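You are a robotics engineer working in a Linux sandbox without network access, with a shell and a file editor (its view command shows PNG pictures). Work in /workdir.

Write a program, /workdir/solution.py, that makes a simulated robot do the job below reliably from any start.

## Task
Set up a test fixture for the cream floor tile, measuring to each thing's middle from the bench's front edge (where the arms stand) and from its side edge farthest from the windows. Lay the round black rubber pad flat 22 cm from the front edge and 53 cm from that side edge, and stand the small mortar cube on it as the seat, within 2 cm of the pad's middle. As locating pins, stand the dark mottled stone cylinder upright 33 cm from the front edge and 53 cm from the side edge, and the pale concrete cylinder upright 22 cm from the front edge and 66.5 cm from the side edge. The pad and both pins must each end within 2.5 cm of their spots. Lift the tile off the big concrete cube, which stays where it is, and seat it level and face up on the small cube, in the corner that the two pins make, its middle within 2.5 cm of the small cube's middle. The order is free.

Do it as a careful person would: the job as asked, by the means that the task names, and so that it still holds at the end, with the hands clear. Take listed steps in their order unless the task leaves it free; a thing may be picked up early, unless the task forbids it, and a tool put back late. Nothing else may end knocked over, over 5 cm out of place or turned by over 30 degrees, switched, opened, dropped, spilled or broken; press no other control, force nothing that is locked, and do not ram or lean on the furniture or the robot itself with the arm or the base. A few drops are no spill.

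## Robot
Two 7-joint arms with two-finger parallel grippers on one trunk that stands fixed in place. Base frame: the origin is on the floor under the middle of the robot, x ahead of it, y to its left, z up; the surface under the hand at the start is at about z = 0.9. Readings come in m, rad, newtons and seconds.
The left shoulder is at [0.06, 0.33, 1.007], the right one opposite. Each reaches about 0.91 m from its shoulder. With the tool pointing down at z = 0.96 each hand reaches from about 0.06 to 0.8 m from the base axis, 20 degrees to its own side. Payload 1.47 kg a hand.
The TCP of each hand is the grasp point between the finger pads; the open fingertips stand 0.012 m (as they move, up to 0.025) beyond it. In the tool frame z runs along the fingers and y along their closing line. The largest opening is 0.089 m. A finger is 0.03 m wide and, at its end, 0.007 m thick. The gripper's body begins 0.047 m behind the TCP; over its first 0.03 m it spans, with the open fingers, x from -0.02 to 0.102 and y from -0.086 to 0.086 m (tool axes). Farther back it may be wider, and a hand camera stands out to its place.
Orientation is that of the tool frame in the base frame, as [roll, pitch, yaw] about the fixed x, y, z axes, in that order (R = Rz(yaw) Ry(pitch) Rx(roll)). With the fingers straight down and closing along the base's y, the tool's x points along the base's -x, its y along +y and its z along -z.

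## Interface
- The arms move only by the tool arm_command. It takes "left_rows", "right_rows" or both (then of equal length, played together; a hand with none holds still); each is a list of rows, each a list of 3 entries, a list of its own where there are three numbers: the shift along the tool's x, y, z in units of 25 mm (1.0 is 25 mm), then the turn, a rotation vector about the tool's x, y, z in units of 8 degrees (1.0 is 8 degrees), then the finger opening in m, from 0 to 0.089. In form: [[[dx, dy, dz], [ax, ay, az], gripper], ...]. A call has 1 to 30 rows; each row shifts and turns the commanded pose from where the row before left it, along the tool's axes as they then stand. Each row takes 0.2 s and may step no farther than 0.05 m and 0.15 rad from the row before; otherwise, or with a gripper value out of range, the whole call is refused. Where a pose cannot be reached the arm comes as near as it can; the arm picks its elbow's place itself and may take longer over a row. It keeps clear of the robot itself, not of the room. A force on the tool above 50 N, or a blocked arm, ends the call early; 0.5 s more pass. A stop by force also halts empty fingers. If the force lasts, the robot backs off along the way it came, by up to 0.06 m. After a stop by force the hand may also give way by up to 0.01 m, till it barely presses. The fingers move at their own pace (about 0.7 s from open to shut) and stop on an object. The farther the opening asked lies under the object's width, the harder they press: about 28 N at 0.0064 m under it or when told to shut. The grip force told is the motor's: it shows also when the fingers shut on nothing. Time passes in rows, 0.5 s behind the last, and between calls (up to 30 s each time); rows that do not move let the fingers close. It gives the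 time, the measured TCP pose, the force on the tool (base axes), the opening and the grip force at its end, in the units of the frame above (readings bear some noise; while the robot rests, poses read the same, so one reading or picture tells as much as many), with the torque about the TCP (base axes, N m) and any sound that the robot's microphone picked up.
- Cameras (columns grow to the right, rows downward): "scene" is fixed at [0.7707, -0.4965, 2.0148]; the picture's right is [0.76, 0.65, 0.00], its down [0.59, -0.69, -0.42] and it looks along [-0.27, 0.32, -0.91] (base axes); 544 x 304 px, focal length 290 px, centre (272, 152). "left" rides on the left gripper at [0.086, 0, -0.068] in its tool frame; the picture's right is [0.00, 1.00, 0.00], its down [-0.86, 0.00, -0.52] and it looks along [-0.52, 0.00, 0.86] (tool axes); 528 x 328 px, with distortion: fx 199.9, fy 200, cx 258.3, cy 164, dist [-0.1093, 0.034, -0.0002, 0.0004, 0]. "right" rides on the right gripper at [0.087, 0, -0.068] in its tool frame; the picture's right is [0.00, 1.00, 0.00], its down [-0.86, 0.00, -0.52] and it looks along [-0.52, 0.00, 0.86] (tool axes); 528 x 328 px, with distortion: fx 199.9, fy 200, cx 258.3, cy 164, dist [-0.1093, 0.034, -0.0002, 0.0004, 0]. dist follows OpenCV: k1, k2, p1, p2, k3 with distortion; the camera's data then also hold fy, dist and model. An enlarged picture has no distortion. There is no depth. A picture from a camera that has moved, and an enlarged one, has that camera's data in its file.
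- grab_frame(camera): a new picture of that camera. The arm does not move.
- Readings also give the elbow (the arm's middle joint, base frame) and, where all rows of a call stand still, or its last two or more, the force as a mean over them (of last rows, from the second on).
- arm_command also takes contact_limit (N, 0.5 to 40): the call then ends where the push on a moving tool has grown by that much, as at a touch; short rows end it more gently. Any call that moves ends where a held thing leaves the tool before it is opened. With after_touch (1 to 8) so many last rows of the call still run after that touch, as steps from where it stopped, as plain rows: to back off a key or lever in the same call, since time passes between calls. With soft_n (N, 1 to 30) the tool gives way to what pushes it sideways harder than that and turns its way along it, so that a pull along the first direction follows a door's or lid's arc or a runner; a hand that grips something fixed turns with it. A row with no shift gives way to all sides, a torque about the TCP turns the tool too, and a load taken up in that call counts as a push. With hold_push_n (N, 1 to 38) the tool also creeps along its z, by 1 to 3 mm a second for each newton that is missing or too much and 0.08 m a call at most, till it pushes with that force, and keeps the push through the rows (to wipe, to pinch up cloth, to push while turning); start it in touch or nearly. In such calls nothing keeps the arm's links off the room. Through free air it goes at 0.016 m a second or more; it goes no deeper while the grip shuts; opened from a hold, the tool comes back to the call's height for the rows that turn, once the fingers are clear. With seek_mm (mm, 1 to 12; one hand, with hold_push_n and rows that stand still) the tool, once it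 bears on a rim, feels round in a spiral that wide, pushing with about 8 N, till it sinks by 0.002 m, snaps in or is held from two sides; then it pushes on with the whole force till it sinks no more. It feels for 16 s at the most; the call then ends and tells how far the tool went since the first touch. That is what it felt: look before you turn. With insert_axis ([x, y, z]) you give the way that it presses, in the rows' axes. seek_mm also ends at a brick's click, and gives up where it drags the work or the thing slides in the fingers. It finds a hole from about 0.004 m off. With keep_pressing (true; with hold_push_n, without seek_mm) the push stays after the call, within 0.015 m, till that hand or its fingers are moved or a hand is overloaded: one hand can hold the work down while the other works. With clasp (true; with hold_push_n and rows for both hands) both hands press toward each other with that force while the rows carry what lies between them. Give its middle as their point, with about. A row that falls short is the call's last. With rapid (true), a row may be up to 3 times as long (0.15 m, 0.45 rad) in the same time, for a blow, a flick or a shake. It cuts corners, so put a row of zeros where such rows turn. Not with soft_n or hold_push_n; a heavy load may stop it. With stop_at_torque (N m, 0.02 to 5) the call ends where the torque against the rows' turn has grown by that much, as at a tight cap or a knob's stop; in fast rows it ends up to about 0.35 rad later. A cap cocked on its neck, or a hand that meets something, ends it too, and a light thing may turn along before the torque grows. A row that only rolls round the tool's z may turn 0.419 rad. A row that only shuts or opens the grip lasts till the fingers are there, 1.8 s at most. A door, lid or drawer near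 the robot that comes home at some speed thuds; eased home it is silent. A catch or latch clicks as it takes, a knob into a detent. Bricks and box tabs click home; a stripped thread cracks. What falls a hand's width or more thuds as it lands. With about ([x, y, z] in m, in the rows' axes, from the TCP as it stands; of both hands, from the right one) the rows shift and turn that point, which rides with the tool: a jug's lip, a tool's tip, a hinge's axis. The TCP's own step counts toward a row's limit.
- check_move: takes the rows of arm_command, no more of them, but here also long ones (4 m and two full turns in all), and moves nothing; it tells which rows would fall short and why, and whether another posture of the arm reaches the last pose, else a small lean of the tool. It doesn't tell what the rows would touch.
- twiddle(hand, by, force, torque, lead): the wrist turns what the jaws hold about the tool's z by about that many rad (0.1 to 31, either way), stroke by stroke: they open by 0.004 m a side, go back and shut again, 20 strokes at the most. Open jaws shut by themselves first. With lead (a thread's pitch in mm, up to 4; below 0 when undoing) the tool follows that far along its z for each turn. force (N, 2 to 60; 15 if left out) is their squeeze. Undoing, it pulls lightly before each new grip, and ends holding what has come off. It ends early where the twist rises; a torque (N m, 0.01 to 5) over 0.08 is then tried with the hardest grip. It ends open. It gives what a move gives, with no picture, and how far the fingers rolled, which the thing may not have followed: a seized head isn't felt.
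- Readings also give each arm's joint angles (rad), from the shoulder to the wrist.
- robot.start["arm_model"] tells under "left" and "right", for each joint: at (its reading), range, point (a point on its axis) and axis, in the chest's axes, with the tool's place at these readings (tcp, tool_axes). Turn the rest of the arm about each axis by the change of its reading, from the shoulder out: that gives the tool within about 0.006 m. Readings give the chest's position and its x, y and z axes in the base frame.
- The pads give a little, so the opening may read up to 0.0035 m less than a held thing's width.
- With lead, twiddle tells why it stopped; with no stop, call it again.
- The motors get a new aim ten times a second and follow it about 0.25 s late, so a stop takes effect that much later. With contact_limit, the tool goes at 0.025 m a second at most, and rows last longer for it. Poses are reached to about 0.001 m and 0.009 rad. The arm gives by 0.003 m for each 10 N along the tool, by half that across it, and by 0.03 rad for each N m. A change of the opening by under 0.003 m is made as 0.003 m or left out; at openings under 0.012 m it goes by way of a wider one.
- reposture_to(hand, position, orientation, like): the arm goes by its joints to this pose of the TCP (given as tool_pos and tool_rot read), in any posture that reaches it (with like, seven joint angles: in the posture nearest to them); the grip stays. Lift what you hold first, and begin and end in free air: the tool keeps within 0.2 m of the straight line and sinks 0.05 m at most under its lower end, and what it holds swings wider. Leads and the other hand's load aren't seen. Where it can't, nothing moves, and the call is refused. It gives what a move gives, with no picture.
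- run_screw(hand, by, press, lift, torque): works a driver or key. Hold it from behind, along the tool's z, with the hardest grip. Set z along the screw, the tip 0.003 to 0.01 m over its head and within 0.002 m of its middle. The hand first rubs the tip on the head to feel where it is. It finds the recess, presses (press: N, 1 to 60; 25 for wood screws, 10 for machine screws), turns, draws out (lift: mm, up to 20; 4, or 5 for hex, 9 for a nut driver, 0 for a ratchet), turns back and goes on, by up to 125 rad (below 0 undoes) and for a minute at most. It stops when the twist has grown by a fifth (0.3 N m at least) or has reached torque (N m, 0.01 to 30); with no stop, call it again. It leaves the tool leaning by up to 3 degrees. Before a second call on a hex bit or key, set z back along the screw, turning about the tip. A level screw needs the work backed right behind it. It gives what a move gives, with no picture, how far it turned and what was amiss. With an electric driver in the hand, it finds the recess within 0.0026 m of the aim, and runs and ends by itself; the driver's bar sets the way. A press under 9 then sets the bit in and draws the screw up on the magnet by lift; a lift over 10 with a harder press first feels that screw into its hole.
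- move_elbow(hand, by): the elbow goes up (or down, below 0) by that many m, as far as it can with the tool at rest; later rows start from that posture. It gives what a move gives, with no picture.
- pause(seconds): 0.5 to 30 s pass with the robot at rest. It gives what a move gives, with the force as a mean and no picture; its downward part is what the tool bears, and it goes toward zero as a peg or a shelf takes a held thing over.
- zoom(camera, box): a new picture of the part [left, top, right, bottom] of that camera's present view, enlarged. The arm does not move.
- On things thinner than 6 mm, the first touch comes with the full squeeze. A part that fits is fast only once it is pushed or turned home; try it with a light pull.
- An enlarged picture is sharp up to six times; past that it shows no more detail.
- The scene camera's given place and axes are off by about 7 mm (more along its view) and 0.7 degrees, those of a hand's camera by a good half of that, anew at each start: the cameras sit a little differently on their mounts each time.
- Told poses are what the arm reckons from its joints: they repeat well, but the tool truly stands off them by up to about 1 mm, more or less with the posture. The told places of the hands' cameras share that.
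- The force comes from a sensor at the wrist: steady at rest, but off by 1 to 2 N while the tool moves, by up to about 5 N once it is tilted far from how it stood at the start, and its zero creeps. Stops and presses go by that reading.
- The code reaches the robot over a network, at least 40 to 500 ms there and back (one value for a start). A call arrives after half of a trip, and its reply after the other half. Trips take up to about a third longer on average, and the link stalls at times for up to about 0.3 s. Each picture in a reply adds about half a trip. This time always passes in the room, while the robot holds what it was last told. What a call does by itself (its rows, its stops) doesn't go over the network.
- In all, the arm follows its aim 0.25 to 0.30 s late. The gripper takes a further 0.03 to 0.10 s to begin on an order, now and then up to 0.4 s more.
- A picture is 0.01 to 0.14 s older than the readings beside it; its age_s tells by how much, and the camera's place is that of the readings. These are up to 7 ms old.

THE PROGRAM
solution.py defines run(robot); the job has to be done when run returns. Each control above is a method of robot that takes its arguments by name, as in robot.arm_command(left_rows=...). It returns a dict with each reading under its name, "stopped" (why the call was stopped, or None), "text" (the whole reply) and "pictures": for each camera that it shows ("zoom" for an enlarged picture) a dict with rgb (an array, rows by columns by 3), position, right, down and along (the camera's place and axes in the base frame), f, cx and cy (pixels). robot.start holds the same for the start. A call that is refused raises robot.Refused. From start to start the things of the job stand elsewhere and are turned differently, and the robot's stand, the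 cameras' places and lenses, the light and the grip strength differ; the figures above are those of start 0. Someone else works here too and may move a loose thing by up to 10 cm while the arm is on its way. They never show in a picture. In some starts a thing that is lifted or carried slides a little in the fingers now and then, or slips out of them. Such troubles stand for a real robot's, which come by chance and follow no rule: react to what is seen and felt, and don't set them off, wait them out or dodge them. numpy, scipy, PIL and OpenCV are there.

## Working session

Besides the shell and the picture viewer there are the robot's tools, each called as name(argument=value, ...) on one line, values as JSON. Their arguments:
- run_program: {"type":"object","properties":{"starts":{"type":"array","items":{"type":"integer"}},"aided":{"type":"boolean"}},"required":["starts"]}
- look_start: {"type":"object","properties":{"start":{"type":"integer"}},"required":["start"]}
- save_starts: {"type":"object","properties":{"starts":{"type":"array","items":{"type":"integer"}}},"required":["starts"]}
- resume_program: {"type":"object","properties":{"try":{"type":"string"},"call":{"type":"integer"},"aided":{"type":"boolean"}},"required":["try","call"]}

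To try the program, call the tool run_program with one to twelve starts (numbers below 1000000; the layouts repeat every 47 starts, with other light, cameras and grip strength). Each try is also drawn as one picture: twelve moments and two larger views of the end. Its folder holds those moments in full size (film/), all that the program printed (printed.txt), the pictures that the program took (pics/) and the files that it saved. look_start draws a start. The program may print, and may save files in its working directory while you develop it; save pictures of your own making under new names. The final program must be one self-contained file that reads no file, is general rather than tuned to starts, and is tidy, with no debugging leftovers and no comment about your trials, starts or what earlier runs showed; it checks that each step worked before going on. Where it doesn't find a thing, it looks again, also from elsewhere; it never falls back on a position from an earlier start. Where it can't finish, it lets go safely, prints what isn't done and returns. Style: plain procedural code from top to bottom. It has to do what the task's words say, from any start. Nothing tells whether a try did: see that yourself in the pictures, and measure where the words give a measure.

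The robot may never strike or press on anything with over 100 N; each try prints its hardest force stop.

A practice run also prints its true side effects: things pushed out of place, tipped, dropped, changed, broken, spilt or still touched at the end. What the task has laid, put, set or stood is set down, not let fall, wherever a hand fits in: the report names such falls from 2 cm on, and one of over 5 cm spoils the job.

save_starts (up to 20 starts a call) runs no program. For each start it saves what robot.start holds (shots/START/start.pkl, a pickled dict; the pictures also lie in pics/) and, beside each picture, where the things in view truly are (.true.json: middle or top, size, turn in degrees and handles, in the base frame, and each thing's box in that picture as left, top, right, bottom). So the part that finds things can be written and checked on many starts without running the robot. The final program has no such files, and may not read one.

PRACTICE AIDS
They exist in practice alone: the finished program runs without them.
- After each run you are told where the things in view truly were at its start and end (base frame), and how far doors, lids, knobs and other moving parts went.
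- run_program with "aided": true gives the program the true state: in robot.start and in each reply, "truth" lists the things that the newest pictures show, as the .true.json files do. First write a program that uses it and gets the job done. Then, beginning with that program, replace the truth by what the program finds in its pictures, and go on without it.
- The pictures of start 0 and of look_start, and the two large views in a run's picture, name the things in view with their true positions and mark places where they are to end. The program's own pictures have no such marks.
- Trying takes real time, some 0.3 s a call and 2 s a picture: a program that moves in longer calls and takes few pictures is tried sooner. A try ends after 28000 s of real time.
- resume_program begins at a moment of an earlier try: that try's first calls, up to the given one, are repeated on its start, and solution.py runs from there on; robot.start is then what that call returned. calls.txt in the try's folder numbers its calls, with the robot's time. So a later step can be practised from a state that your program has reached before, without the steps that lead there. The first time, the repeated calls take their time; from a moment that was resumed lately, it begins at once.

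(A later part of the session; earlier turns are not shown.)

```bash
cd /workdir; cat src/a_head.py src/e_act.py; cat build.sh
```

```text
"""Sets up the tile's test fixture: rubber pad, mortar cube, two locating pins and the tile on its seat.

A pose is a pair (position, rotation matrix) in the base frame; many poses may be a pair of arrays.
Lengths are in m, angles in rad and forces in N.
"""
import cv2
import numpy as np
from scipy.optimize import least_squares
from scipy.sparse import csr_matrix
from scipy.sparse.csgraph import dijkstra
from scipy.spatial import cKDTree
from scipy.spatial.transform import Rotation

BENCH_Z = 0.9
UP = np.array([0.0, 0.0, 1.0])
HANDS = ("left", "right")
SIDE = {"left": 1.0, "right": -1.0}

# Half sizes along each thing's own axes. The block is the big concrete cube.
HALF = {
    "pad": np.array([0.052, 0.052, 0.0064]),
    "cube": np.array([0.025, 0.025, 0.025]),
    "stone pin": np.array([0.027, 0.027, 0.05]),
    "concrete pin": np.array([0.027, 0.027, 0.05]),
    "tile": np.array([0.1, 0.075, 0.007]),
    "block": np.array([0.05, 0.05, 0.05]),
}
PINS = ("stone pin", "concrete pin")
ROUND = ("pad",) + PINS
SUPPORT = {"cube": "pad", "tile": "cube"}

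# The colour of each thing's top against the bench's: ranges of brightness and of red over blue.
COLOURS = {
    "tile": ((0.93, 1.6), (1.0, 1.1)),
    "pad": ((0.0, 0.45), (0.5, 1.1)),
    "stone pin": ((0.4, 0.76), (0.95, 1.025)),
    "concrete pin": ((0.64, 1.0), (1.02, 1.12)),
    "cube": ((0.7, 1.15), (1.015, 1.12)),
}

# Distances from the bench's front edge and from its left edge; the windows are on the right.
SPOTS = {"pad": (0.22, 0.53), "stone pin": (0.33, 0.53), "concrete pin": (0.22, 0.665)}

# The concrete pin comes last, since the hand that brings the tile passes over its spot.
ORDER = ("stone pin", "pad", "cube", "tile", "concrete pin")

YAWS = np.radians(np.arange(-120, 121, 15))  # where a hand's camera may point
LEANS = np.radians([0, 10, 20, 30, 35, 40, 45, 50, 55, 60, 65])
ARMS_LENGTH = 0.87              # a pin beyond this may have to be drawn nearer with the very fingertips,
PINCHES = (0.01, 0.018, 0.024)  # by a hand that stops so much short of its usual grip
PLAIN_POSTURE = [-0.9, -0.4, 0.0, 1.2, 0.0, 1.7, 0.0]
LEVEL_POSTURE = [0.7, 0.6, 0.1, 1.6, 2.3, 0.8, 2.0]  # of the left arm, with the hand level and the wrist high

OPEN = 0.089          # finger openings: to take a thing,
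RELEASE = 0.072       # to leave it,
FORK = 0.06           # to push the pad,
SLOT = 0.028          # and round the tile's edge
LIFT = 0.018          # how high things are carried
MOVED = 0.013         # a shift that is more than a camera's error
PLAY = 0.006          # between the tile and each pin
FAR = 9.0             # farther than anything in the room
FAINT_SCORE = 0.24    # how well an outline must fit to show that a thing is still there,
LEAST_SCORE = 0.3     # to show it in a new place,
SURE_SCORE = 0.38     # and to be beyond doubt

now = {}          # the robot's latest readings
bench = {}        # "corner": the front left corner, "heading": the direction away from the front edge
things = {}       # name -> pose
held = {}         # name -> the hand, and the thing's position and rotation in the tool frame
corrections = {}  # camera -> shift and turn on its mount, in its own axes


class Trouble(Exception):
    """A step did not work."""


# ---------------------------------------------------------------- geometry

def turn(yaw):
    return Rotation.from_rotvec(np.multiply.outer(yaw, UP)).as_matrix()


def downward(yaw, lean=0.0):
    """Tool axes with the camera toward yaw and the fingers leaning from straight down toward yaw."""
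    return turn(yaw) @ Rotation.from_euler("xy", [np.pi, -lean]).as_matrix()


def yaw_of(vector):
    return np.arctan2(vector[..., 1], vector[..., 0])


def wrap(angle, period=2 * np.pi):
    return (angle + period / 2) % period - period / 2


def apart(a, b):
    """The level distance of two points."""
    return np.linalg.norm((a - b)[..., :2], axis=-1)


def backed(pose, distance):
    """The pose drawn back along the fingers."""
    return pose[0] - distance * pose[1][..., 2], pose[1]


def raised(pose, height):
    return pose[0] + height * UP, pose[1]


def stacked(poses):
    return tuple(np.array(part) for part in zip(*poses))


def in_between(poses, step):
    """Poses in even steps along straight lines through the given ones."""
    path = [poses[0]]
    for (p, r), (q, s) in zip(poses, poses[1:]):
        twist = Rotation.from_matrix(r.T @ s).as_rotvec()
        count = int(max(np.linalg.norm(q - p) / step, np.linalg.norm(twist) / 0.12)) + 1
        parts = np.arange(1, count + 1)[:, None] / count
        path += zip(p + parts * (q - p), r @ Rotation.from_rotvec(parts * twist).as_matrix())
    return path


def grid(reach, step, level=True):
    """Offsets up to reach, in a level disc or in a ball."""
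    count = round(reach / step)
    line = np.arange(-count, count + 1) * step
    offsets = np.stack(np.meshgrid(line, line, [0.0] if level else line), -1).reshape(-1, 3)
    return offsets[np.linalg.norm(offsets, axis=1) < (count + 0.5) * step]


def on_bench(from_front, from_side, height=0.0):
    return bench["corner"] + turn(bench["heading"]) @ [from_front, -from_side, height]


def bench_distances(points):
    """How far points lie from the front edge and from the side edge."""
    return ((points - bench["corner"]) @ turn(bench["heading"]))[..., :2] * [1, -1]


def distance_to(name, points, pose=None):
    """The distance of points from a thing's surface, below 0 inside it."""
    centre, rotation = pose or things[name]
    local = np.abs((points - centre) @ rotation)
    if name in ROUND:
        beyond = np.stack([np.hypot(local[..., 0], local[..., 1]), local[..., 2]], -1) - HALF[name][1:]
    else:
        beyond = local - HALF[name]
    return np.linalg.norm(np.maximum(beyond, 0), axis=-1) + np.minimum(beyond.max(-1), 0)


def resting(name, places):
    """The thing's middle at these places: on its support where that is, else on the bench or (the tile) the block."""
    floor = np.full(places.shape[:-1], BENCH_Z + (2 * HALF["block"][2] if name == "tile" else 0))
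    support = SUPPORT.get(name)
    if support in things:
        middle = things[support][0]
        floor = np.where(apart(places, middle) < HALF[support][0] + 0.005, middle[2] + HALF[support][2], floor)
    return places * [1, 1, 0] + np.multiply.outer(floor + HALF[name][2], UP)


def rests_on(name, support):
    above = things[name][0] - things[support][0]
    return apart(above, 0) < HALF[support][0] + 0.005 and abs(above[2] - HALF[name][2] - HALF[support][2]) < 0.005


# ---------------------------------------------------------------- the arms' shape and reach

def tool(hand):
    return np.array(now[hand + "_tool_pos"]), Rotation.from_euler("xyz", now[hand + "_tool_rot"]).as_matrix()


def shoulder(hand):
    return np.array(now["chest position"]) + now["arm_model"][hand]["point"][0]


def fingertip(opening):
    """How far the fingertips stand beyond the TCP."""
    return np.sqrt(0.055 ** 2 - (opening / 2 - 0.009) ** 2) - 0.030


def hand_balls(opening):
    """Balls (x, y, z, radius in the tool frame) that fill the hand."""
    tip, inner = fingertip(opening), opening / 2
    balls = [(0.086, 0, -0.072, 0.02), (0.06, 0, -0.1, 0.012), (-0.045, 0, -0.085, 0.02), (-0.045, 0, -0.11, 0.02)]
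    balls += [(0, 0, z, 0.041) for z in (-0.14, -0.175, -0.21, -0.247)]
    for side in (-1, 1):
        balls += [(x, side * (inner + 0.005), tip - back, 0.006) for x in (-0.01, 0.01) for back in (0.006, 0.02)]
        balls += [(0, side * (inner + 0.012), tip - 0.038, 0.015), (0, side * (inner + 0.026), tip - 0.061, 0.017),
                  (0, side * (inner / 2 + 0.03), tip / 2 - 0.076, 0.017),
                  (0, side * 0.018, -0.067, 0.02), (0, side * 0.018, -0.105, 0.035)]
    return np.array(balls)


def wrist_centres(hand, poses):
    """Where the wrist's joints meet: 0.247 m behind the TCP and 0.076 m off the tool's axis, toward the shoulder."""
    behind, axes = backed(poses, 0.247)[0], poses[1][..., 2]
    inward = shoulder(hand) - behind
    inward -= (inward * axes).sum(-1, keepdims=True) * axes
    return behind + 0.076 * inward / np.linalg.norm(inward, axis=-1, keepdims=True)


def spare_reach(hand, poses):
    """For each pose, how far the arm is from being stretched or folded."""
    span = np.linalg.norm(wrist_centres(hand, poses) - shoulder(hand), axis=-1)
    return np.minimum(0.648 - span, span - 0.25)


def spare_twist(hand, places, yaws, lean):
    """How much farther the hand could turn its camera toward the shoulder."""
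    return 1.9 - 0.8 * lean - np.abs(wrap(yaws - yaw_of(places - shoulder(hand))))


def hand_gaps(hand, poses, opening, skip):
    """For each pose, the least gap that hand and forearm leave to the bench and to the things."""
    balls = hand_balls(opening)
    centres = poses[0][:, None] + balls[:, :3] @ poses[1].transpose(0, 2, 1)
    gaps = (centres[..., 2] - balls[:, 3] - BENCH_Z).min(1) + 0.012

    wrists = wrist_centres(hand, poses)
    inward = shoulder(hand) - wrists
    span = np.linalg.norm(inward, axis=1, keepdims=True)
    inward /= span
    across = np.cross(inward, UP)
    across /= np.linalg.norm(across, axis=1, keepdims=True)
    bend = np.arccos(np.clip((span ** 2 + 0.351 ** 2 - 0.298 ** 2) / (2 * 0.351 * span), -1, 1))
    forearm = np.cos(bend) * inward + np.sin(bend) * np.cross(across, inward)
    arm = [wrists + offset * across for offset in (-0.05, 0, 0.05)]
    arm += [wrists + length * forearm for length in (0.06, 0.12, 0.18, 0.24, 0.3, 0.35)]
    centres = np.concatenate([centres, np.stack(arm, 1)], 1)
    radii = np.r_[balls[:, 3], [0.043] * 3, [0.033] * 4, [0.052] * 2]
    for name in set(things) - set(skip):
        gaps = np.minimum(gaps, (distance_to(name, centres) - radii).min(1))
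    return gaps


def standing_gaps(name, places, skip=()):
    """For each place, the least gap that the thing, standing there, leaves to the others and to the bench's edges."""
    radius = HALF[name][0] * (1 if name in ROUND else np.sqrt(2))
    heights = BENCH_Z + (np.array([0.005]) if name == "pad" else np.array([0.005, 0.04, 0.07, 0.105]))
    columns = places[:, None] * [1, 1, 0] + np.outer(heights, UP)
    gaps = bench_distances(places).min(1)
    for other in set(things) - {name, *skip}:
        gaps = np.minimum(gaps, distance_to(other, columns).min(1) - radius)
    return gaps


# ---------------------------------------------------------------- moving

def note(reply):
    """Keeps a reply's readings, and lets a held thing follow the hand."""
    now.update(reply)
    for name, (hand, offset, rotation) in held.items():
        position, axes = tool(hand)
        things[name] = position + axes @ offset, axes @ rotation
    return reply


def move(robot, hand, poses, opening, step=0.035, **options):
    """Moves the hand in straight lines through the poses. Gives the reason if it was stopped."""
    path = in_between([tool(hand), *poses], step)
    rows = []
    for (p, r), (q, s) in zip(path, path[1:]):
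        shift, twist = r.T @ (q - p), Rotation.from_matrix(r.T @ s).as_rotvec(degrees=True)
        rows.append([(shift / 0.025).tolist(), (twist / 8).tolist(), opening])
    for first in range(0, len(rows), 30):
        if note(robot.arm_command(**{hand + "_rows": rows[first:first + 30]}, **options))["stopped"]:
            break
    return now["stopped"]


def feel_along(robot, hand, poses, opening, limit=5):
    """Moves slowly through the poses, stopping at a touch. Tells whether it was stopped."""
    return bool(move(robot, hand, poses, opening, step=0.005, contact_limit=limit))


def set_fingers(robot, hand, opening):
    note(robot.arm_command(**{hand + "_rows": [[[0, 0, 0], [0, 0, 0], opening]] * 3}))


def downward_force(robot, hand, seconds=0.5):
    return -note(robot.pause(seconds=seconds))[hand + "_mean force"][2]


def reposture(robot, hand, pose, like):
    """Takes the arm by its joints to the pose, in a posture like the given one. Tells whether there was a way."""
    try:
        note(robot.reposture_to(hand=hand, position=pose[0].tolist(), like=like,
                                orientation=Rotation.from_matrix(pose[1]).as_euler("xyz").tolist()))
    except robot.Refused:
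        return False
    return True


def rise(robot, hand, height):
    """Takes the hand up to that height, drawing it in where the arm would not reach."""
    position, rotation = tool(hand)
    if position[2] < height - 0.01:
        goal = np.r_[position[:2], height]
        while spare_reach(hand, (goal, rotation)) < 0.005 and apart(goal, shoulder(hand)) > 0.55:
            goal[:2] += 0.02 * (shoulder(hand) - goal)[:2]
        move(robot, hand, [(goal, rotation)], min(now[hand + "_opening"], OPEN))


def park(robot, hand):
    """Takes the empty hand up and out to its own side, with the arm in its plain posture."""
    pose = np.array([0.28, SIDE[hand] * 0.6, BENCH_Z + 0.35]), downward(SIDE[hand] * 0.6)
    if np.linalg.norm(tool(hand)[0] - pose[0]) > 0.02:
        rise(robot, hand, BENCH_Z + 0.27)
        if not any(reposture(robot, hand, pose, PLAIN_POSTURE) for _ in range(3)):
            move(robot, hand, [pose], min(now[hand + "_opening"], OPEN))


def travel(robot, hand, pose, opening=OPEN):
    """Takes the empty hand over everything to the pose, with the other hand out of the way."""
    park(robot, HANDS[hand == "left"])
    way = [pose]
    swing = Rotation.from_matrix(tool(hand)[1].T @ pose[1]).magnitude()
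    if apart(tool(hand)[0], pose[0]) > 0.03 or swing > 0.3:
        if swing > 1.2:
            park(robot, hand)
        rise(robot, hand, BENCH_Z + 0.19)
        way.insert(0, raised(pose, max(BENCH_Z + 0.19 - pose[0][2], 0)))
    if move(robot, hand, way, opening):
        raise Trouble("the %s hand was stopped on its way" % hand)


# ---------------------------------------------------------------- handling

def approach(robot, name, goal, opening, last_look):
    """Brings a hand to the thing in stages, looking at each. Gives the plan, or None if the scene has changed."""
    for _ in range(4):
        plan, planned = plan_move(name, goal), dict(things)
        if plan is None:
            return None
        hand, way = plan
        travel(robot, hand, backed(way[0], 0.12), opening)
        for distance in (0.12, 0.06, 0.0):
            touched = distance < 0.12 and feel_along(robot, hand, [backed(way[0], distance)], opening)
            if distance < last_look:
                glance(robot)
            seen = distance < last_look or look(take_view(robot, hand), name)
            swing = wrap(yaw_of(things[name][1][:, 0]) - yaw_of(planned[name][1][:, 0]), np.pi / 2) * (name == "cube")
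            steady = apart(things[name][0], planned[name][0]) < 0.005 and abs(swing) < 0.1
            if touched or not seen or not steady or others_moved(planned, name):
                break
        else:
            return plan
        if distance < 0.12:
            move(robot, hand, [backed(way[0], 0.12)], opening, step=0.02)
            hidden, seen = not seen, look(take_view(robot, hand), name)
            if hidden and seen and has_stayed(name, planned[name][0]):
                last_look = distance + 0.01
        if not seen or others_moved(planned, name):
            return None
    return None


def take_hold(name, hand):
    position, axes = tool(hand)
    held[name] = hand, (things[name][0] - position) @ axes, axes.T @ things[name][1]


def grip_and_lift(robot, hand, name, lifted):
    """Gives the force that the empty hand reads and the thing's weight, which is 0 if it has not come along."""
    unloaded = downward_force(robot, hand)
    set_fingers(robot, hand, 0.0)
    if abs(now[hand + "_opening"] - 2 * HALF[name].min()) > 0.005:
        return unloaded, 0.0
    take_hold(name, hand)
    move(robot, hand, [lifted], 0.0, step=0.006)
    weight = downward_force(robot, hand) - unloaded
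    return unloaded, weight if weight > 1.5 else 0.0


def lower(robot, name):
    """Lowers the held thing straight down until it touches. Tells whether it did."""
    hand = held[name][0]
    height = things[name][0][2] - resting(name, things[name][0])[2]
    return bool(move(robot, hand, [raised(tool(hand), -height - 0.007)], 0.0, step=0.002, contact_limit=4))


def release(robot, hand, name):
    """Opens the fingers and draws them off the thing."""
    if held.pop(name, None):
        things[name] = resting(name, things[name][0]), turn(yaw_of(things[name][1][:, 0]))
    if name == "tile":
        set_fingers(robot, hand, SLOT)
        free = raised(tool(hand), things["tile"][0][2] + 0.003 - tool(hand)[0][2])
        move(robot, hand, [free, backed(free, 0.07)], SLOT, step=0.008)
    else:
        set_fingers(robot, hand, RELEASE)
        move(robot, hand, [raised(backed(tool(hand), 0.09), 0.03)], RELEASE, step=0.015)


def carry(robot, hand, name, way, weight):
    """Follows the way, checking at free places. Ends there if the thing has slipped, or goes back if others move."""
    planned, borne = dict(things), downward_force(robot, hand)
    is_free = standing_gaps(name, stacked(way)[0][:-1]) > 0.004
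    stops = [0, *np.flatnonzero(is_free[1:])[::-3][::-1] + 1, len(way) - 1]
    for first, last in zip(stops, stops[1:]):
        touched = feel_along(robot, hand, way[first + 1:last + 1], 0.0)
        before, borne = borne, downward_force(robot, hand)
        view = take_view(robot, hand)
        if before - borne > weight / 2 or has_sunk(view, name):
            print("The %s has slipped." % name)
            return
        look(view)
        glance(robot)
        if touched or others_moved(planned, name):
            for pose in way[first::-1]:
                feel_along(robot, hand, [pose], 0.0)
                if standing_gaps(name, things[name][0][None])[0] > 0.01:
                    break
            return


def move_upright(robot, name, goal):
    """Takes a pin or the cube from above and stands it with its middle at the goal."""
    plan = approach(robot, name, goal, OPEN, last_look=0.0)
    if plan is None:
        return
    hand, way = plan
    _, weight = grip_and_lift(robot, hand, name, way[1])
    if weight:
        carry(robot, hand, name, way[1:], weight)
    if name in held:
        lower(robot, name)
    release(robot, hand, name)
    look(take_view(robot, hand), name)


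def push_pad(robot, goal):
    """The pad is wider than the jaws open, so it is slid along the bench."""
    plan = approach(robot, "pad", goal, FORK, last_look=0.06)
    if plan is None:
        return
    hand, (start, end) = plan
    planned, ahead = dict(things), (end[0] - start[0]) / apart(end[0], start[0])
    riders = ["pad", "cube"] if rests_on("cube", "pad") else ["pad"]
    for position in np.linspace(start[0], end[0], int(apart(start[0], end[0]) / 0.08) + 2)[1:]:
        touched = feel_along(robot, hand, [(position, end[1])], FORK, limit=16)
        shift = (apart(tool(hand)[0], start[0]) - 0.012) * ahead
        for name in riders:
            planned[name] = things[name] = planned[name][0] + shift, planned[name][1]
        start = tool(hand)[0] - 0.012 * ahead, start[1]
        glance(robot)
        if touched or others_moved(planned, None):
            break
    clear = tool(hand)[0] - 0.006 * ahead, end[1]
    move(robot, hand, [clear, backed(clear, 0.12)], FORK, step=0.015)
    look(take_view(robot, hand), "pad")


def approach_tile(robot, goal):
    """Slides the left hand's fingers round the tile's edge. Gives the plan, or None if the scene has changed."""
    plan, planned = plan_tile(goal), dict(things)
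    if plan is None:
        return None
    for hand in HANDS:
        park(robot, hand)
    ready = backed(plan[1][0], 0.07)
    above = raised(backed(ready, 0.03), 0.17)
    if not any(reposture(robot, "left", backed(above, distance), LEVEL_POSTURE) for distance in (0, 0.1, 0.2, 0.3)):
        raise Trouble("the left arm finds no way to the tile")
    glance(robot)
    if others_moved(planned, None) or feel_along(robot, "left", [above, ready], SLOT, limit=8):
        return None
    observe(take_close_up(robot, things["tile"][0]), "tile", plainly=True)
    plan = plan_tile(goal)
    if plan is None or others_moved(planned, None):
        return None
    take = plan[1][0]
    touched = feel_along(robot, "left", [backed(take, 0.07), take], SLOT)
    glance(robot)
    if touched or others_moved(planned, None):
        move(robot, "left", [backed(take, 0.07)], SLOT, step=0.008)
        return None
    return plan


def aimed(robot, goal, put):
    """The pose put, corrected for how one picture shows the tile in the fingers and the stone pin beside it."""
    view = take_close_up(robot, things["tile"][0])
    observe(view, "stone pin", 0.015)
    pose = locate(view, "tile", things["tile"][0], 0.04, plainly=True)
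    if pose is None:
        return put
    things["tile"] = pose
    take_hold("tile", "left")
    swing = turn(bench["heading"] - tile_heading())
    middle = goal_of("tile") if apart(goal, things["cube"][0]) < 0.03 else goal
    position = middle - swing @ (pose[0] - tool("left")[0])
    return np.r_[position[:2], put[0][2]], swing @ put[1]


def carry_tile(robot, goal, way):
    """Tells whether the tile has touched down at the goal, with nothing in its way and its seat still there."""
    planned = dict(things)
    for pose in way:
        touched = feel_along(robot, "left", [aimed(robot, goal, pose) if pose is way[-1] else pose], 0.0, limit=6)
        look(take_view(robot, "left"))
        if touched or others_moved(planned, "tile"):
            return False
    return lower(robot, "tile")


def move_tile(robot, goal):
    """Takes the tile by its overhanging left edge and lays it level at the goal, or else puts it back."""
    plan = approach_tile(robot, goal)
    if plan is None:
        return
    _, lifted, *way = plan[1]
    unloaded, weight = grip_and_lift(robot, "left", "tile", lifted)
    if "tile" in held and not (weight and carry_tile(robot, goal, way)):
        move(robot, "left", [raised(tool("left"), lifted[0][2] - tool("left")[0][2]), lifted], 0.0, step=0.01)
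        lower(robot, "tile")
    for _ in range(3):
        if downward_force(robot, "left", 1.0) - unloaded < 2.0:
            break
        move(robot, "left", [raised(tool("left"), -0.002)], 0.0)
    release(robot, "left", "tile")
    edge_on = locate(take_view(robot, "left"), "tile", things["tile"][0], 0.01)
    park(robot, "left")
    if not observe(take_close_up(robot, things["tile"][0]), "tile", plainly=True) and edge_on is None:
        raise Trouble("the tile is not seen to lie level")


def bring(robot, name, goal):
    if name == "pad":
        push_pad(robot, goal)
    elif name == "tile":
        move_tile(robot, goal)
    else:
        move_upright(robot, name, goal)


def let_go(robot):
    """Sets down what a hand still holds."""
    for name, (hand, _, _) in list(held.items()):
        lower(robot, name)
        release(robot, hand, name)


# ---------------------------------------------------------------- the job

def goal_of(name):
    """Where the thing's middle belongs. Tile and pins give way a little, so that they neither touch nor gape."""
    if name == "cube":
        return resting("cube", things["pad"][0])
    clearance = HALF["stone pin"][0] + PLAY
    if name == "tile":
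        seat = bench_distances(things["cube"][0])
        pins = np.array([bench_distances(things["stone pin"][0])[0], SPOTS["concrete pin"][1]])
        return resting("tile", on_bench(*seat + np.clip(pins - clearance - HALF["tile"][1::-1] - seat, -0.013, 0.013)))
    goal = on_bench(*SPOTS[name], HALF[name][2])
    if name in PINS and rests_on("tile", "cube"):
        outward = (goal - on_bench(*SPOTS["pad"], HALF[name][2])) / apart(goal, on_bench(*SPOTS["pad"]))
        goal += outward * np.clip(clearance - distance_to("tile", np.r_[goal[:2], things["tile"][0][2]]), 0, 0.012)
    return goal


def unfinished():
    """The things that are not yet in their places, in the order of work."""
    errors = {name: np.linalg.norm(things[name][0] - goal_of(name)) for name in ORDER}
    errors["tile"] += 0.1 * abs(tile_heading() - bench["heading"])
    settled = ORDER[:-1] if rests_on("tile", "cube") and errors["tile"] < 0.014 else ()
    return [name for name in ORDER if errors[name] > (0.015 if name in settled else 0.009)]


def work_on(robot, undone):
    """One go at the first thing that is not in place, after clearing its way if need be."""
    name = undone[0]
    if undone[:2] == ["stone pin", "pad"] and not plan_move(name, goal_of(name)) and plan_move("pad", goal_of("pad")):
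        name = "pad"
    goal = goal_of(name)
    if name in ("pad", "cube") and rests_on("tile", "cube"):
        name, goal = "tile", resting("tile", things["block"][0])
    if name == "tile" and not (rests_on("tile", "block") or rests_on("tile", "cube")):
        raise Trouble("the tile lies on neither cube")
    if plan_move(name, goal) is None:
        other, place = plan_room(name, goal)
        bring(robot, other, place)
        if other == name:
            return
    bring(robot, name, goal)


def run(robot):
    for state in (now, bench, things, held, corrections):
        state.clear()
    note(robot.start)
    undone, surveyed, troubles = list(ORDER), False, 0
    for _ in range(30):
        try:
            if not surveyed:
                survey(robot)
                surveyed = True
            look_over(robot)
            undone = unfinished()
            if not undone:
                break
            work_on(robot, undone)
        except (Trouble, robot.Refused) as trouble:
            print("Trouble:", trouble)
            let_go(robot)
            troubles += 1
            if troubles > 3:
                break
    for hand in HANDS:
        park(robot, hand)
    print("Not in place: " + ", ".join(undone) if undone else "The fixture is set up.")
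cd /workdir; cat src/a_head.py src/b_see.py src/c_track.py src/d_plan.py src/e_act.py > clean.py
if [ "$1" = clean ]; then cp clean.py solution.py; else cat clean.py src/z_dev.py > solution.py; fi
```

```bash
cd /workdir; cat src/c_track.py src/d_plan.py src/z_dev.py
```

```text
# ---------------------------------------------------------------- keeping track of the things

def observe(view, name, reach=0.13, plainly=False):
    """Tells whether the thing is seen near its last place. Notes its pose from a sharp, steep view or if it moved."""
    pose = locate(view, name, things[name][0], reach, plainly)
    if pose is not None:
        line = pose[0] - view["position"]
        distance = np.linalg.norm(line)
        if distance < 0.0016 * view["f"] and line[2] < -0.6 * distance or not has_stayed(name, pose[0]):
            things[name] = pose
    return pose is not None


def look(view, target=None):
    """Brings the things near a hand's camera up to date. Tells whether the target was seen."""
    near = [name for name in COLOURS if name not in held and np.linalg.norm(things[name][0] - view["position"]) < 0.4]
    return target in [name for name in near if observe(view, name, plainly=name != target)]


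def glance(robot):
    """Notes what the scene camera plainly shows to have moved."""
    view = take_view(robot, "scene")
    for name in set(COLOURS) - set(held):
        observe(view, name, plainly=True)


def has_sunk(view, name):
    """Tells whether the held thing is seen to hang much lower in the fingers than it was taken."""
    centre, rotation = things[name]
    centres = np.vstack([centre - drop * UP + grid(0.008, 0.002) for drop in np.arange(0, 0.038, 0.002)])
    _, _, seen, _ = best_poses(softened(view, 1.5), depth_map(view, name), outline(name), centres, [rotation])[0]
    return centre[2] - seen[2] > LIFT - 0.003


def others_moved(earlier, target):
    return not all(has_stayed(name, earlier[name][0]) for name in things if name != target)


def overlook(robot, hand, point):
    """The hand camera's view of a point from well above."""
    yaw, distance = yaw_of(point - shoulder(hand)), apart(point, shoulder(hand))
    span = np.clip(distance - 0.03, 0.35, 0.6)
    position = shoulder(hand) * [1, 1, 0] + turn(yaw) @ [span, 0, BENCH_Z + 0.29]
    travel(robot, hand, (position, downward(yaw, 0.45 + distance - span)))
    view = take_view(robot, hand)
    return view if hand in corrections else calibrate_hand(view, hand)


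def nearer_hand(point):
    return HANDS[int(apart(point, shoulder("right")) < apart(point, shoulder("left")))]


def find(robot, name, overview):
    """Searches close-ups of the likely places, then with the hands' cameras. Tells whether a close-up was enough."""
    middle = on_bench(0.3, 0.55)
    guesses = [things[name][0]] if name in things else []
    guesses += [pose[0] for _, _, pose in candidates(overview, name, middle, 0.65)[:3]]
    for point in guesses:
        pose = locate(take_close_up(robot, point), name, point, 0.13, plainly=True)
        if pose is not None:
            things[name] = pose
            return True
    places = np.array([on_bench(front, side) for front in (0.15, 0.45) for side in (0.25, 0.55, 0.85)])
    for point in [*guesses[:1], *places[np.argsort(apart(places, (guesses or [middle])[0]))]]:
        pose = locate(overlook(robot, nearer_hand(point), point), name, point, 0.3)
        if pose is not None:
            things[name] = pose
            park(robot, nearer_hand(point))
            return False
    raise Trouble("the %s is not to be seen" % name)


def look_over(robot):
    """With the hands out of the way, checks that each thing is where it was last seen, unless the tile covers it."""
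    for hand in HANDS:
        park(robot, hand)
    overview = take_view(robot, "scene")
    for name in COLOURS:
        if name not in ("pad", "cube") or not rests_on("tile", "cube"):
            pose = locate(overview, name, things[name][0], 0.03)
            if pose is None or not has_stayed(name, pose[0]):
                find(robot, name, overview)


def survey(robot):
    """Measures the bench, finds the things and calibrates the three cameras."""
    things.clear()
    corrections.pop("scene", None)
    for hand in HANDS:
        park(robot, hand)
    bench_views = []
    for hand, point in (("left", (0.45, 0.33)), ("left", (0.6, 0.55)), ("right", (0.5, 0.15))):
        bench_views.append(overlook(robot, hand, np.r_[point, BENCH_Z]))
        if measure_bench(bench_views):
            break
    else:
        raise Trouble("the bench's edges are not to be seen")
    views = [overlook(robot, "left", on_bench(0.2, 0.22))]

    park(robot, "left")
    overview, in_overview = take_view(robot, "scene"), {}
    for name in COLOURS:
        in_overview[name] = find(robot, name, overview)
        things.setdefault("block", raised(things["tile"], -HALF["tile"][2] - HALF["block"][2]))
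    views.append(overlook(robot, "right", things["tile"][0]))

    pairs = []
    for name in COLOURS:
        distances = [np.linalg.norm(things[name][0] - view["position"]) for view in views]
        pose = locate(views[np.argmin(distances)], name, things[name][0], 0.05)
        if pose is not None:
            if in_overview[name]:
                pairs.append((things[name][0], pose[0], 0.02 * min(distances) ** 2))
            things[name] = pose
    if pairs:
        calibrate("scene", overview, *stacked(pairs))
    things["block"] = raised(things["tile"], -HALF["tile"][2] - HALF["block"][2])
    if not measure_bench([*bench_views, *views, take_view(robot, "scene")]):
        raise Trouble("the cameras disagree about the bench's edges")


# ---------------------------------------------------------------- planning
# A plan is a hand and its way: a list of poses that begins at the thing. Where there is no way, the plan is None.

def grip_poses(name, centres, yaws, lean, short):
    """The hand's poses on the cube or an upright pin. A hand that leans far takes a pin higher up, and short of it."""
    far = np.clip((lean - 0.75) / 0.25, 0, 1)
    offset = [0, 0, 0.009] if name == "cube" else [-0.008 * far - short, 0, 0.027 + 0.013 * far - 0.15 * short]
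    return centres + turn(yaws) @ offset, downward(yaws, lean)


def ignored_with(name):
    """What does not hinder a hand that moves this thing."""
    return (name, "pad") if name == "cube" else (name,)


def grip_costs(hand, name, centre, yaws, lean, short, opening):
    """How awkward the grip is at each yaw; infinite where it is out of reach or the hand would touch something."""
    grips = grip_poses(name, centre, yaws, lean, short)
    stages = [raised(grips, LIFT)] + [backed(grips, distance) for distance in (0, 0.03, 0.06, 0.09, 0.12)]
    reach = np.min([spare_reach(hand, poses) for poses in stages], axis=0)
    twist = spare_twist(hand, centre, yaws, lean)
    costs = np.where((reach > 0.001) & (twist > 0), 0.1 * (2 - twist) + 20 * np.maximum(0.025 - reach, 0), np.inf)
    if np.isfinite(costs).any():
        gaps = np.min([hand_gaps(hand, poses, opening, ignored_with(name)) for poses in stages], axis=0)
        costs += np.where(gaps > 0.003, 40 * np.maximum(0.025 - gaps, 0), np.inf)
    return costs


def shortest_way(hand, name, goal, lean, short, takes, puts, skip):
    """The best low way over a lattice of places and yaws, with its cost. The ends are rows of x, y, yaw and cost."""
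    start = things[name][0]
    places = (start + goal) / 2 + grid(apart(start, goal) / 2 + 0.16, 0.015)
    nodes = np.array([(x, y, yaw) for x, y, _ in places[standing_gaps(name, places, skip) > 0.004] for yaw in YAWS])
    nodes = np.vstack([takes[:, :3], puts[:, :3], nodes.reshape(-1, 3)])
    is_end = np.arange(len(nodes)) < len(takes) + len(puts)
    centres = np.c_[nodes[:, :2], np.full(len(nodes), max(start[2], goal[2]) + LIFT)]
    positions, rotations = grip_poses(name, centres, nodes[:, 2], lean, short)

    reach = spare_reach(hand, (positions, rotations))
    usable = np.flatnonzero(is_end | (reach > 0.002) & (spare_twist(hand, centres, nodes[:, 2], lean) > 0))
    gaps = np.zeros(len(nodes))
    gaps[usable] = np.minimum(hand_gaps(hand, (positions[usable], rotations[usable]), RELEASE, ignored_with(name)),
                              standing_gaps(name, centres[usable], skip))
    usable = np.flatnonzero(is_end | (gaps > 0.004))
    effort = 1 + 20 * np.maximum(1 - gaps / 0.035, 0) ** 2 + 100 * np.maximum(0.015 - reach, 0)

    scaled = nodes * [1, 1, 0.06]
    first, second = usable[cKDTree(scaled[usable]).query_pairs(0.027, output_type="ndarray")].T
    lengths = (np.linalg.norm(scaled[first] - scaled[second], axis=1) + 1e-6) * (effort[first] + effort[second]) / 2
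    costs, previous = dijkstra(csr_matrix((lengths, (first, second)), shape=(len(nodes),) * 2), directed=False,
                               indices=np.arange(len(takes)), return_predecessors=True)
    costs = takes[:, 3:] + costs[:, len(takes):len(takes) + len(puts)] + puts[:, 3]
    if np.isinf(costs.min()):
        return np.inf, None
    take, put = np.unravel_index(costs.argmin(), costs.shape)
    chain = [len(takes) + put]
    while chain[0] != take:
        chain.insert(0, previous[take, chain[0]])
    way = [(positions[i], rotations[i]) for i in chain]
    return costs.min(), [grip_poses(name, start, takes[take, 2], lean, short)] + way


def plan_carry(name, goal):
    """The plan for taking the cube or a pin from above: the hand and the lean that make the way easiest."""
    start, rotation = things[name]
    skip = ("pad",) if name == "cube" and max(start[2], goal[2]) > BENCH_Z + HALF["cube"][2] + 0.005 else ()
    if standing_gaps(name, goal[None], skip)[0] < 0.002:
        return None
    take_yaws = wrap(yaw_of(rotation[:, 0]) + np.arange(4) * np.pi / 2) if name == "cube" else YAWS
    take_yaws = take_yaws[np.abs(take_yaws) <= YAWS.max()]
    choices = []
    for hand in HANDS:
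        grips = [(lean, 0.0) for lean in LEANS]
        if name in PINS and apart(start, shoulder(hand)) > ARMS_LENGTH and apart(start, goal) < 0.07:
            grips += [(lean, short) for lean in LEANS[-3:] for short in PINCHES]
        for lean, short in grips:
            ends = []
            for centre, yaws, opening in ((start, take_yaws, OPEN), (goal, YAWS, RELEASE)):
                costs = grip_costs(hand, name, centre, yaws, lean, short, opening)
                costs += (lean + apart(centre, shoulder(hand))) / 2 + 40 * short
                ends.append(np.c_[np.tile(centre[:2], (len(yaws), 1)), yaws, costs][np.isfinite(costs)])
            if len(ends[0]) and len(ends[1]):
                least = ends[0][:, 3].min() + apart(start, goal) + ends[1][:, 3].min()
                choices.append((least, hand, lean, short, ends))
    best_cost, best_plan = np.inf, None
    for least, hand, lean, short, ends in sorted(choices, key=lambda choice: choice[0])[:8]:
        if least < best_cost:
            cost, way = shortest_way(hand, name, goal, lean, short, *ends, skip)
            if cost < best_cost:
                best_cost, best_plan = cost, (hand, way)
    return best_plan


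def plan_straight_push(start, end):
    """The cost and the plan for pushing the pad with the flanks of two parted fingers."""
    skip = ("pad", "cube") if rests_on("cube", "pad") else ("pad",)
    places = np.linspace(start, end, int(apart(start, end) / 0.01) + 2)
    pad_gaps = standing_gaps("pad", places, skip)
    best = np.inf, None
    if pad_gaps.min() < min(pad_gaps[0], 0.004):
        return best
    direction = yaw_of(end - start)
    ahead = turn(direction)[:, 0]
    for flank, lean in ((1, 0.0), (-1, 0.0), (-1, 0.3), (-1, 0.6)):
        yaw = direction if flank > 0 else wrap(direction + np.pi)
        rotation = downward(yaw, lean)
        behind = np.sqrt(HALF["pad"][0] ** 2 - (FORK / 2) ** 2) + 0.009 * np.tan(lean) - 0.0015
        offset = (0.004 - HALF["pad"][2]) * UP - behind * ahead - rotation @ [0.015 * flank, 0, fingertip(FORK)]
        way = [(start + offset - 0.012 * ahead, rotation), (end + offset, rotation)]
        path = stacked([backed(way[0], distance) for distance in (0, 0.04, 0.08)]
                       + [(place + offset, rotation) for place in places])
        for hand in HANDS:
            reach, twist = spare_reach(hand, path).min(), spare_twist(hand, path[0], yaw, lean).min()
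            if reach < 0.004 or twist < 0 or abs(yaw) > YAWS.max():
                continue
            gap = hand_gaps(hand, path, FORK, skip).min()
            if "cube" in skip:
                pushing = stacked([(things["pad"][0] + offset, rotation)])
                gap = min(gap, hand_gaps(hand, pushing, FORK, set(things) - {"cube"})[0])
            cost = (0.15 + apart(start, end) + lean - 0.02 * flank + 0.03 * (2 - twist) + 5 * max(0.025 - reach, 0)
                    + 20 * max(0.016 - gap, 0) + 20 * max(0.016 - pad_gaps[1:].min(), 0))
            if gap > 0.004 and cost < best[0]:
                best = cost, (hand, way)
    return best


def plan_push(goal):
    """The plan for pushing the pad straight to the goal, or for the first of two pushes."""
    start = things["pad"][0]
    best_cost, best_plan = plan_straight_push(start, goal)
    for via in (start + goal) / 2 + grid(apart(start, goal) / 2 + 0.08, 0.025):
        if 0.3 + apart(start, via) + apart(via, goal) < best_cost and min(apart(start, via), apart(via, goal)) > 0.02:
            cost, plan = plan_straight_push(start, via)
            cost += plan_straight_push(via, goal)[0] if plan else 0
            if cost < best_cost:
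                best_cost, best_plan = cost, plan
    return best_plan


def tile_heading():
    """The direction of the tile's short sides, away from the robot."""
    return bench["heading"] + wrap(yaw_of(things["tile"][1][:, 1]) - bench["heading"], np.pi)


def edge_grip(centre, heading):
    """The left hand's pose on the tile's left edge: level, aimed at its middle, wrist and camera toward the robot."""
    along = turn(heading + 0.22) @ [0, -1, 0]
    return centre - 0.084 * along, np.column_stack([np.cross(-UP, along), -UP, along])


def plan_tile(goal):
    """The plan for the tile: up, across, down a little short of the goal, and then level on to just above it."""
    take, put = edge_grip(things["tile"][0], tile_heading()), edge_grip(goal, bench["heading"])
    aside = put[0] - 0.012 * turn(bench["heading"])[:, 0], put[1]
    top = max(take[0][2], put[0][2]) + 0.025
    way = [take, raised(take, top - take[0][2]), raised(aside, top - put[0][2]),
           raised(aside, 0.012), raised(put, 0.012)]
    there_and_away = [raised(backed(take, 0.1), 0.17), backed(take, 0.07), *way, put, backed(put, 0.07)]
    path = stacked(in_between(there_and_away, 0.015))
    gaps = [hand_gaps("left", path, SLOT, ("tile", "block", "cube", "pad")).min() - 0.002]
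    for name in set(PINS) & set(things):
        gaps += [distance_to("tile", np.r_[things[name][0][:2], goal[2]], (middle, turn(bench["heading"] + np.pi / 2)))
                 - HALF[name][0] for middle in (goal, goal + aside[0] - put[0])]
    return ("left", way) if min(gaps) > 0.002 and spare_reach("left", path).min() > 0 else None


def plan_move(name, goal):
    if name == "pad":
        return plan_push(goal)
    return plan_tile(goal) if name == "tile" else plan_carry(name, goal)


def plan_if(other, pose, name, goal):
    """The plan for the thing if the other one had that pose, or with None if it were gone."""
    before = things[other]
    things[other] = pose or (before[0] + FAR, before[1])
    plan = plan_move(name, goal)
    things[other] = before
    return plan


def waiting_places(name):
    """Places where the thing could wait, the handiest first: near, and clear of the others and of the tile's way."""
    places = np.array([on_bench(from_front, from_side, HALF[name][2])
                       for from_front in np.arange(0.06, 0.52, 0.04) for from_side in np.arange(0.12, 1.0, 0.05)])
    busy = np.vstack([np.linspace(things["block"][0], on_bench(0.2, 0.25), 14),
                      [on_bench(*spot) for spot in SPOTS.values()]])
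    stretch = np.minimum(*[apart(places, shoulder(hand)) for hand in HANDS])
    gaps, way = standing_gaps(name, places), apart(places, things[name][0])
    costs = (way + 3 * np.maximum(stretch - 0.7, 0) + 10 * np.maximum(0.08 - gaps, 0)
             + 10 * np.maximum(0.15 - apart(places[:, None], busy).min(1), 0))
    return [places[i] for i in np.argsort(costs) if gaps[i] > 0.02 and stretch[i] < 0.88 and way[i] > 0.04]


def plan_room(name, goal):
    """Which thing to stand where, so that there is a plan for this one. It may be the thing itself."""
    movable = [other for other in ("concrete pin", "cube", "stone pin") if other == name or not rests_on(other, "pad")]
    hindering = [other for other in movable if other != name and plan_if(other, None, name, goal)]
    for other in [name] * (name in movable) + hindering:
        for place in waiting_places(other)[:20]:
            if plan_if(other, (place, things[other][1]), name, goal) and plan_carry(other, place):
                return other, place
    for hand in HANDS:
        inward = (shoulder(hand) - things[name][0]) * [1, 1, 0]
        place = things[name][0] + 0.05 * inward / np.linalg.norm(inward)
        if name in PINS and np.linalg.norm(inward) > ARMS_LENGTH and plan_carry(name, place):
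            return name, place
    raise Trouble("there is no free way for the " + name)


# ======== DEV HOOKS
import pickle, builtins, time as _time
LOGF = open("log.txt", "w", buffering=1)
def log(*a): builtins.print(*a, file=LOGF)
def print(*a): log("PRINT", *a); builtins.print(*a)
np.set_printoptions(precision=3, suppress=True, linewidth=200)
NAMES = {"capping pad": "pad", "mortar cube": "cube", "rock core": "stone pin", "drilled concrete core": "concrete pin", "floor tile": "tile", "concrete cube": "block"}
LOG, LAST, CALLS = [], {}, [0]
def truth(): return {NAMES[t["name"]]: t for t in now.get("truth", []) if t["name"] in NAMES}
def uv(p): return (bench_distances(p) * 1000).round().astype(int).tolist() if bench else p
def hook(name, after=None, before=None):
    f = globals()[name]
    def g(*a, **k):
        if before: before(*a, **k)
        t = _time.time(); r = f(*a, **k)
        if after: after(r, _time.time() - t, *a, **k)
        return r
    globals()[name] = g
def _note(r, dt, reply):
    CALLS[0] += 1
    for n, t in truth().items():
        if n in LAST and n not in held and np.linalg.norm(np.array(t["centre"]) - LAST[n]) > 0.004: log("   TRUE-MOVED", n, uv(LAST[n]), uv(np.array(t["centre"])), t["centre"][2], t["yaw"], t["tilt"])
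        LAST[n] = np.array(t["centre"])
    odd = [l for l in reply.get("text", "").split("\n") if "sound" in l or "heard" in l]
    if odd: log("   SOUND", odd)
def _state(hand, goal):
    p, r = tool(hand)
    e = "" if goal is None else "err %s %.1f" % ((1000 * (p - goal[0])).round(), np.degrees(Rotation.from_matrix(r @ goal[1].T).magnitude()))
    log("   c%d t%.1f" % (CALLS[0] - 1, now["t"]), hand, uv(p), "z%.0f" % (1000 * (p[2] - 0.9)), e, "F", now[hand + "_wrist_force"], "o", now[hand + "_opening"], now[hand + "_grasp_force"], (now["stopped"] or "")[:100])
def _view(r, dt, picture, camera):
    LOG.append(dict(now, pictures={"zoom" if "zoom" in now["pictures"] else camera: picture}, name=None, bench=dict(bench), known=dict(things), held=dict(held), corrections=dict(corrections)))
    log("  view #%d" % (len(LOG) - 1), camera, "c%d" % (CALLS[0] - 1))
def _cand(r, dt, view, name, near, reach):
    t = truth().get(name)
    if r: log("     see", name, "%.2f/%.2f" % r[0][:2], uv(r[0][2][0]), "" if name not in things else "shift %.0f" % (1000 * apart(r[0][2][0], things[name][0])), "" if not t else "ERR %s" % (1000 * (r[0][2][0] - t["centre"])).round(), "next %.2f" % r[1][0] if len(r) > 1 else "")
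    else: log("     see", name, "none")
def _plan(r, dt, name, goal):
    log(" plan", name, uv(things[name][0]), "->", uv(goal), r and (r[0], "lean %.0f" % np.degrees(np.arccos(np.clip(-r[1][0][1][2, 2], -1, 1))), "yaw", np.degrees([yaw_of(p[1][:, 1]) + np.pi / 2 for p in (r[1][0], r[1][-1])]).round(), [uv(p[0]) for p in r[1][1::4]]), "%.1fs" % dt)
hook("note", _note)
hook("move", lambda r, dt, robot, hand, poses, *a, **k: _state(hand, poses[-1]))
hook("reposture", lambda r, dt, robot, hand, pose, like: _state(hand, pose) if r else log(" REFUSED", hand, pose[0]))
hook("set_fingers", lambda r, dt, robot, hand, o: _state(hand, None))
hook("downward_force", lambda r, dt, *a: log("      force %.1f" % r))
hook("view_of", _view); hook("candidates", _cand); hook("plan_move", _plan)
hook("work_on", before=lambda robot, name: log("== work_on", name[0], {n: uv(p[0]) for n, p in things.items()}))
hook("plan_room", lambda r, dt, *a: log(" ROOM", r[0], uv(r[1]), "%.0fs" % dt))
hook("find", before=lambda robot, name, v: log(" FIND", name))
hook("measure_bench", lambda r, dt, v: log(" bench", r, bench))
hook("calibrate", lambda r, dt, camera, *a: log(" calibrated", camera, (1000 * corrections[camera]).round(1)))
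hook("grip_and_lift", lambda r, dt, robot, hand, name, *a: log(" WEIGHT", name, "%.1f" % r[1]))
_run = run
def run(robot):
    try:
        _run(robot)
    finally:
        log("END", {n: uv(p[0]) for n, p in things.items()}, bench, "t", now["t"])
        pickle.dump(LOG, open("log.pkl", "wb"))
```

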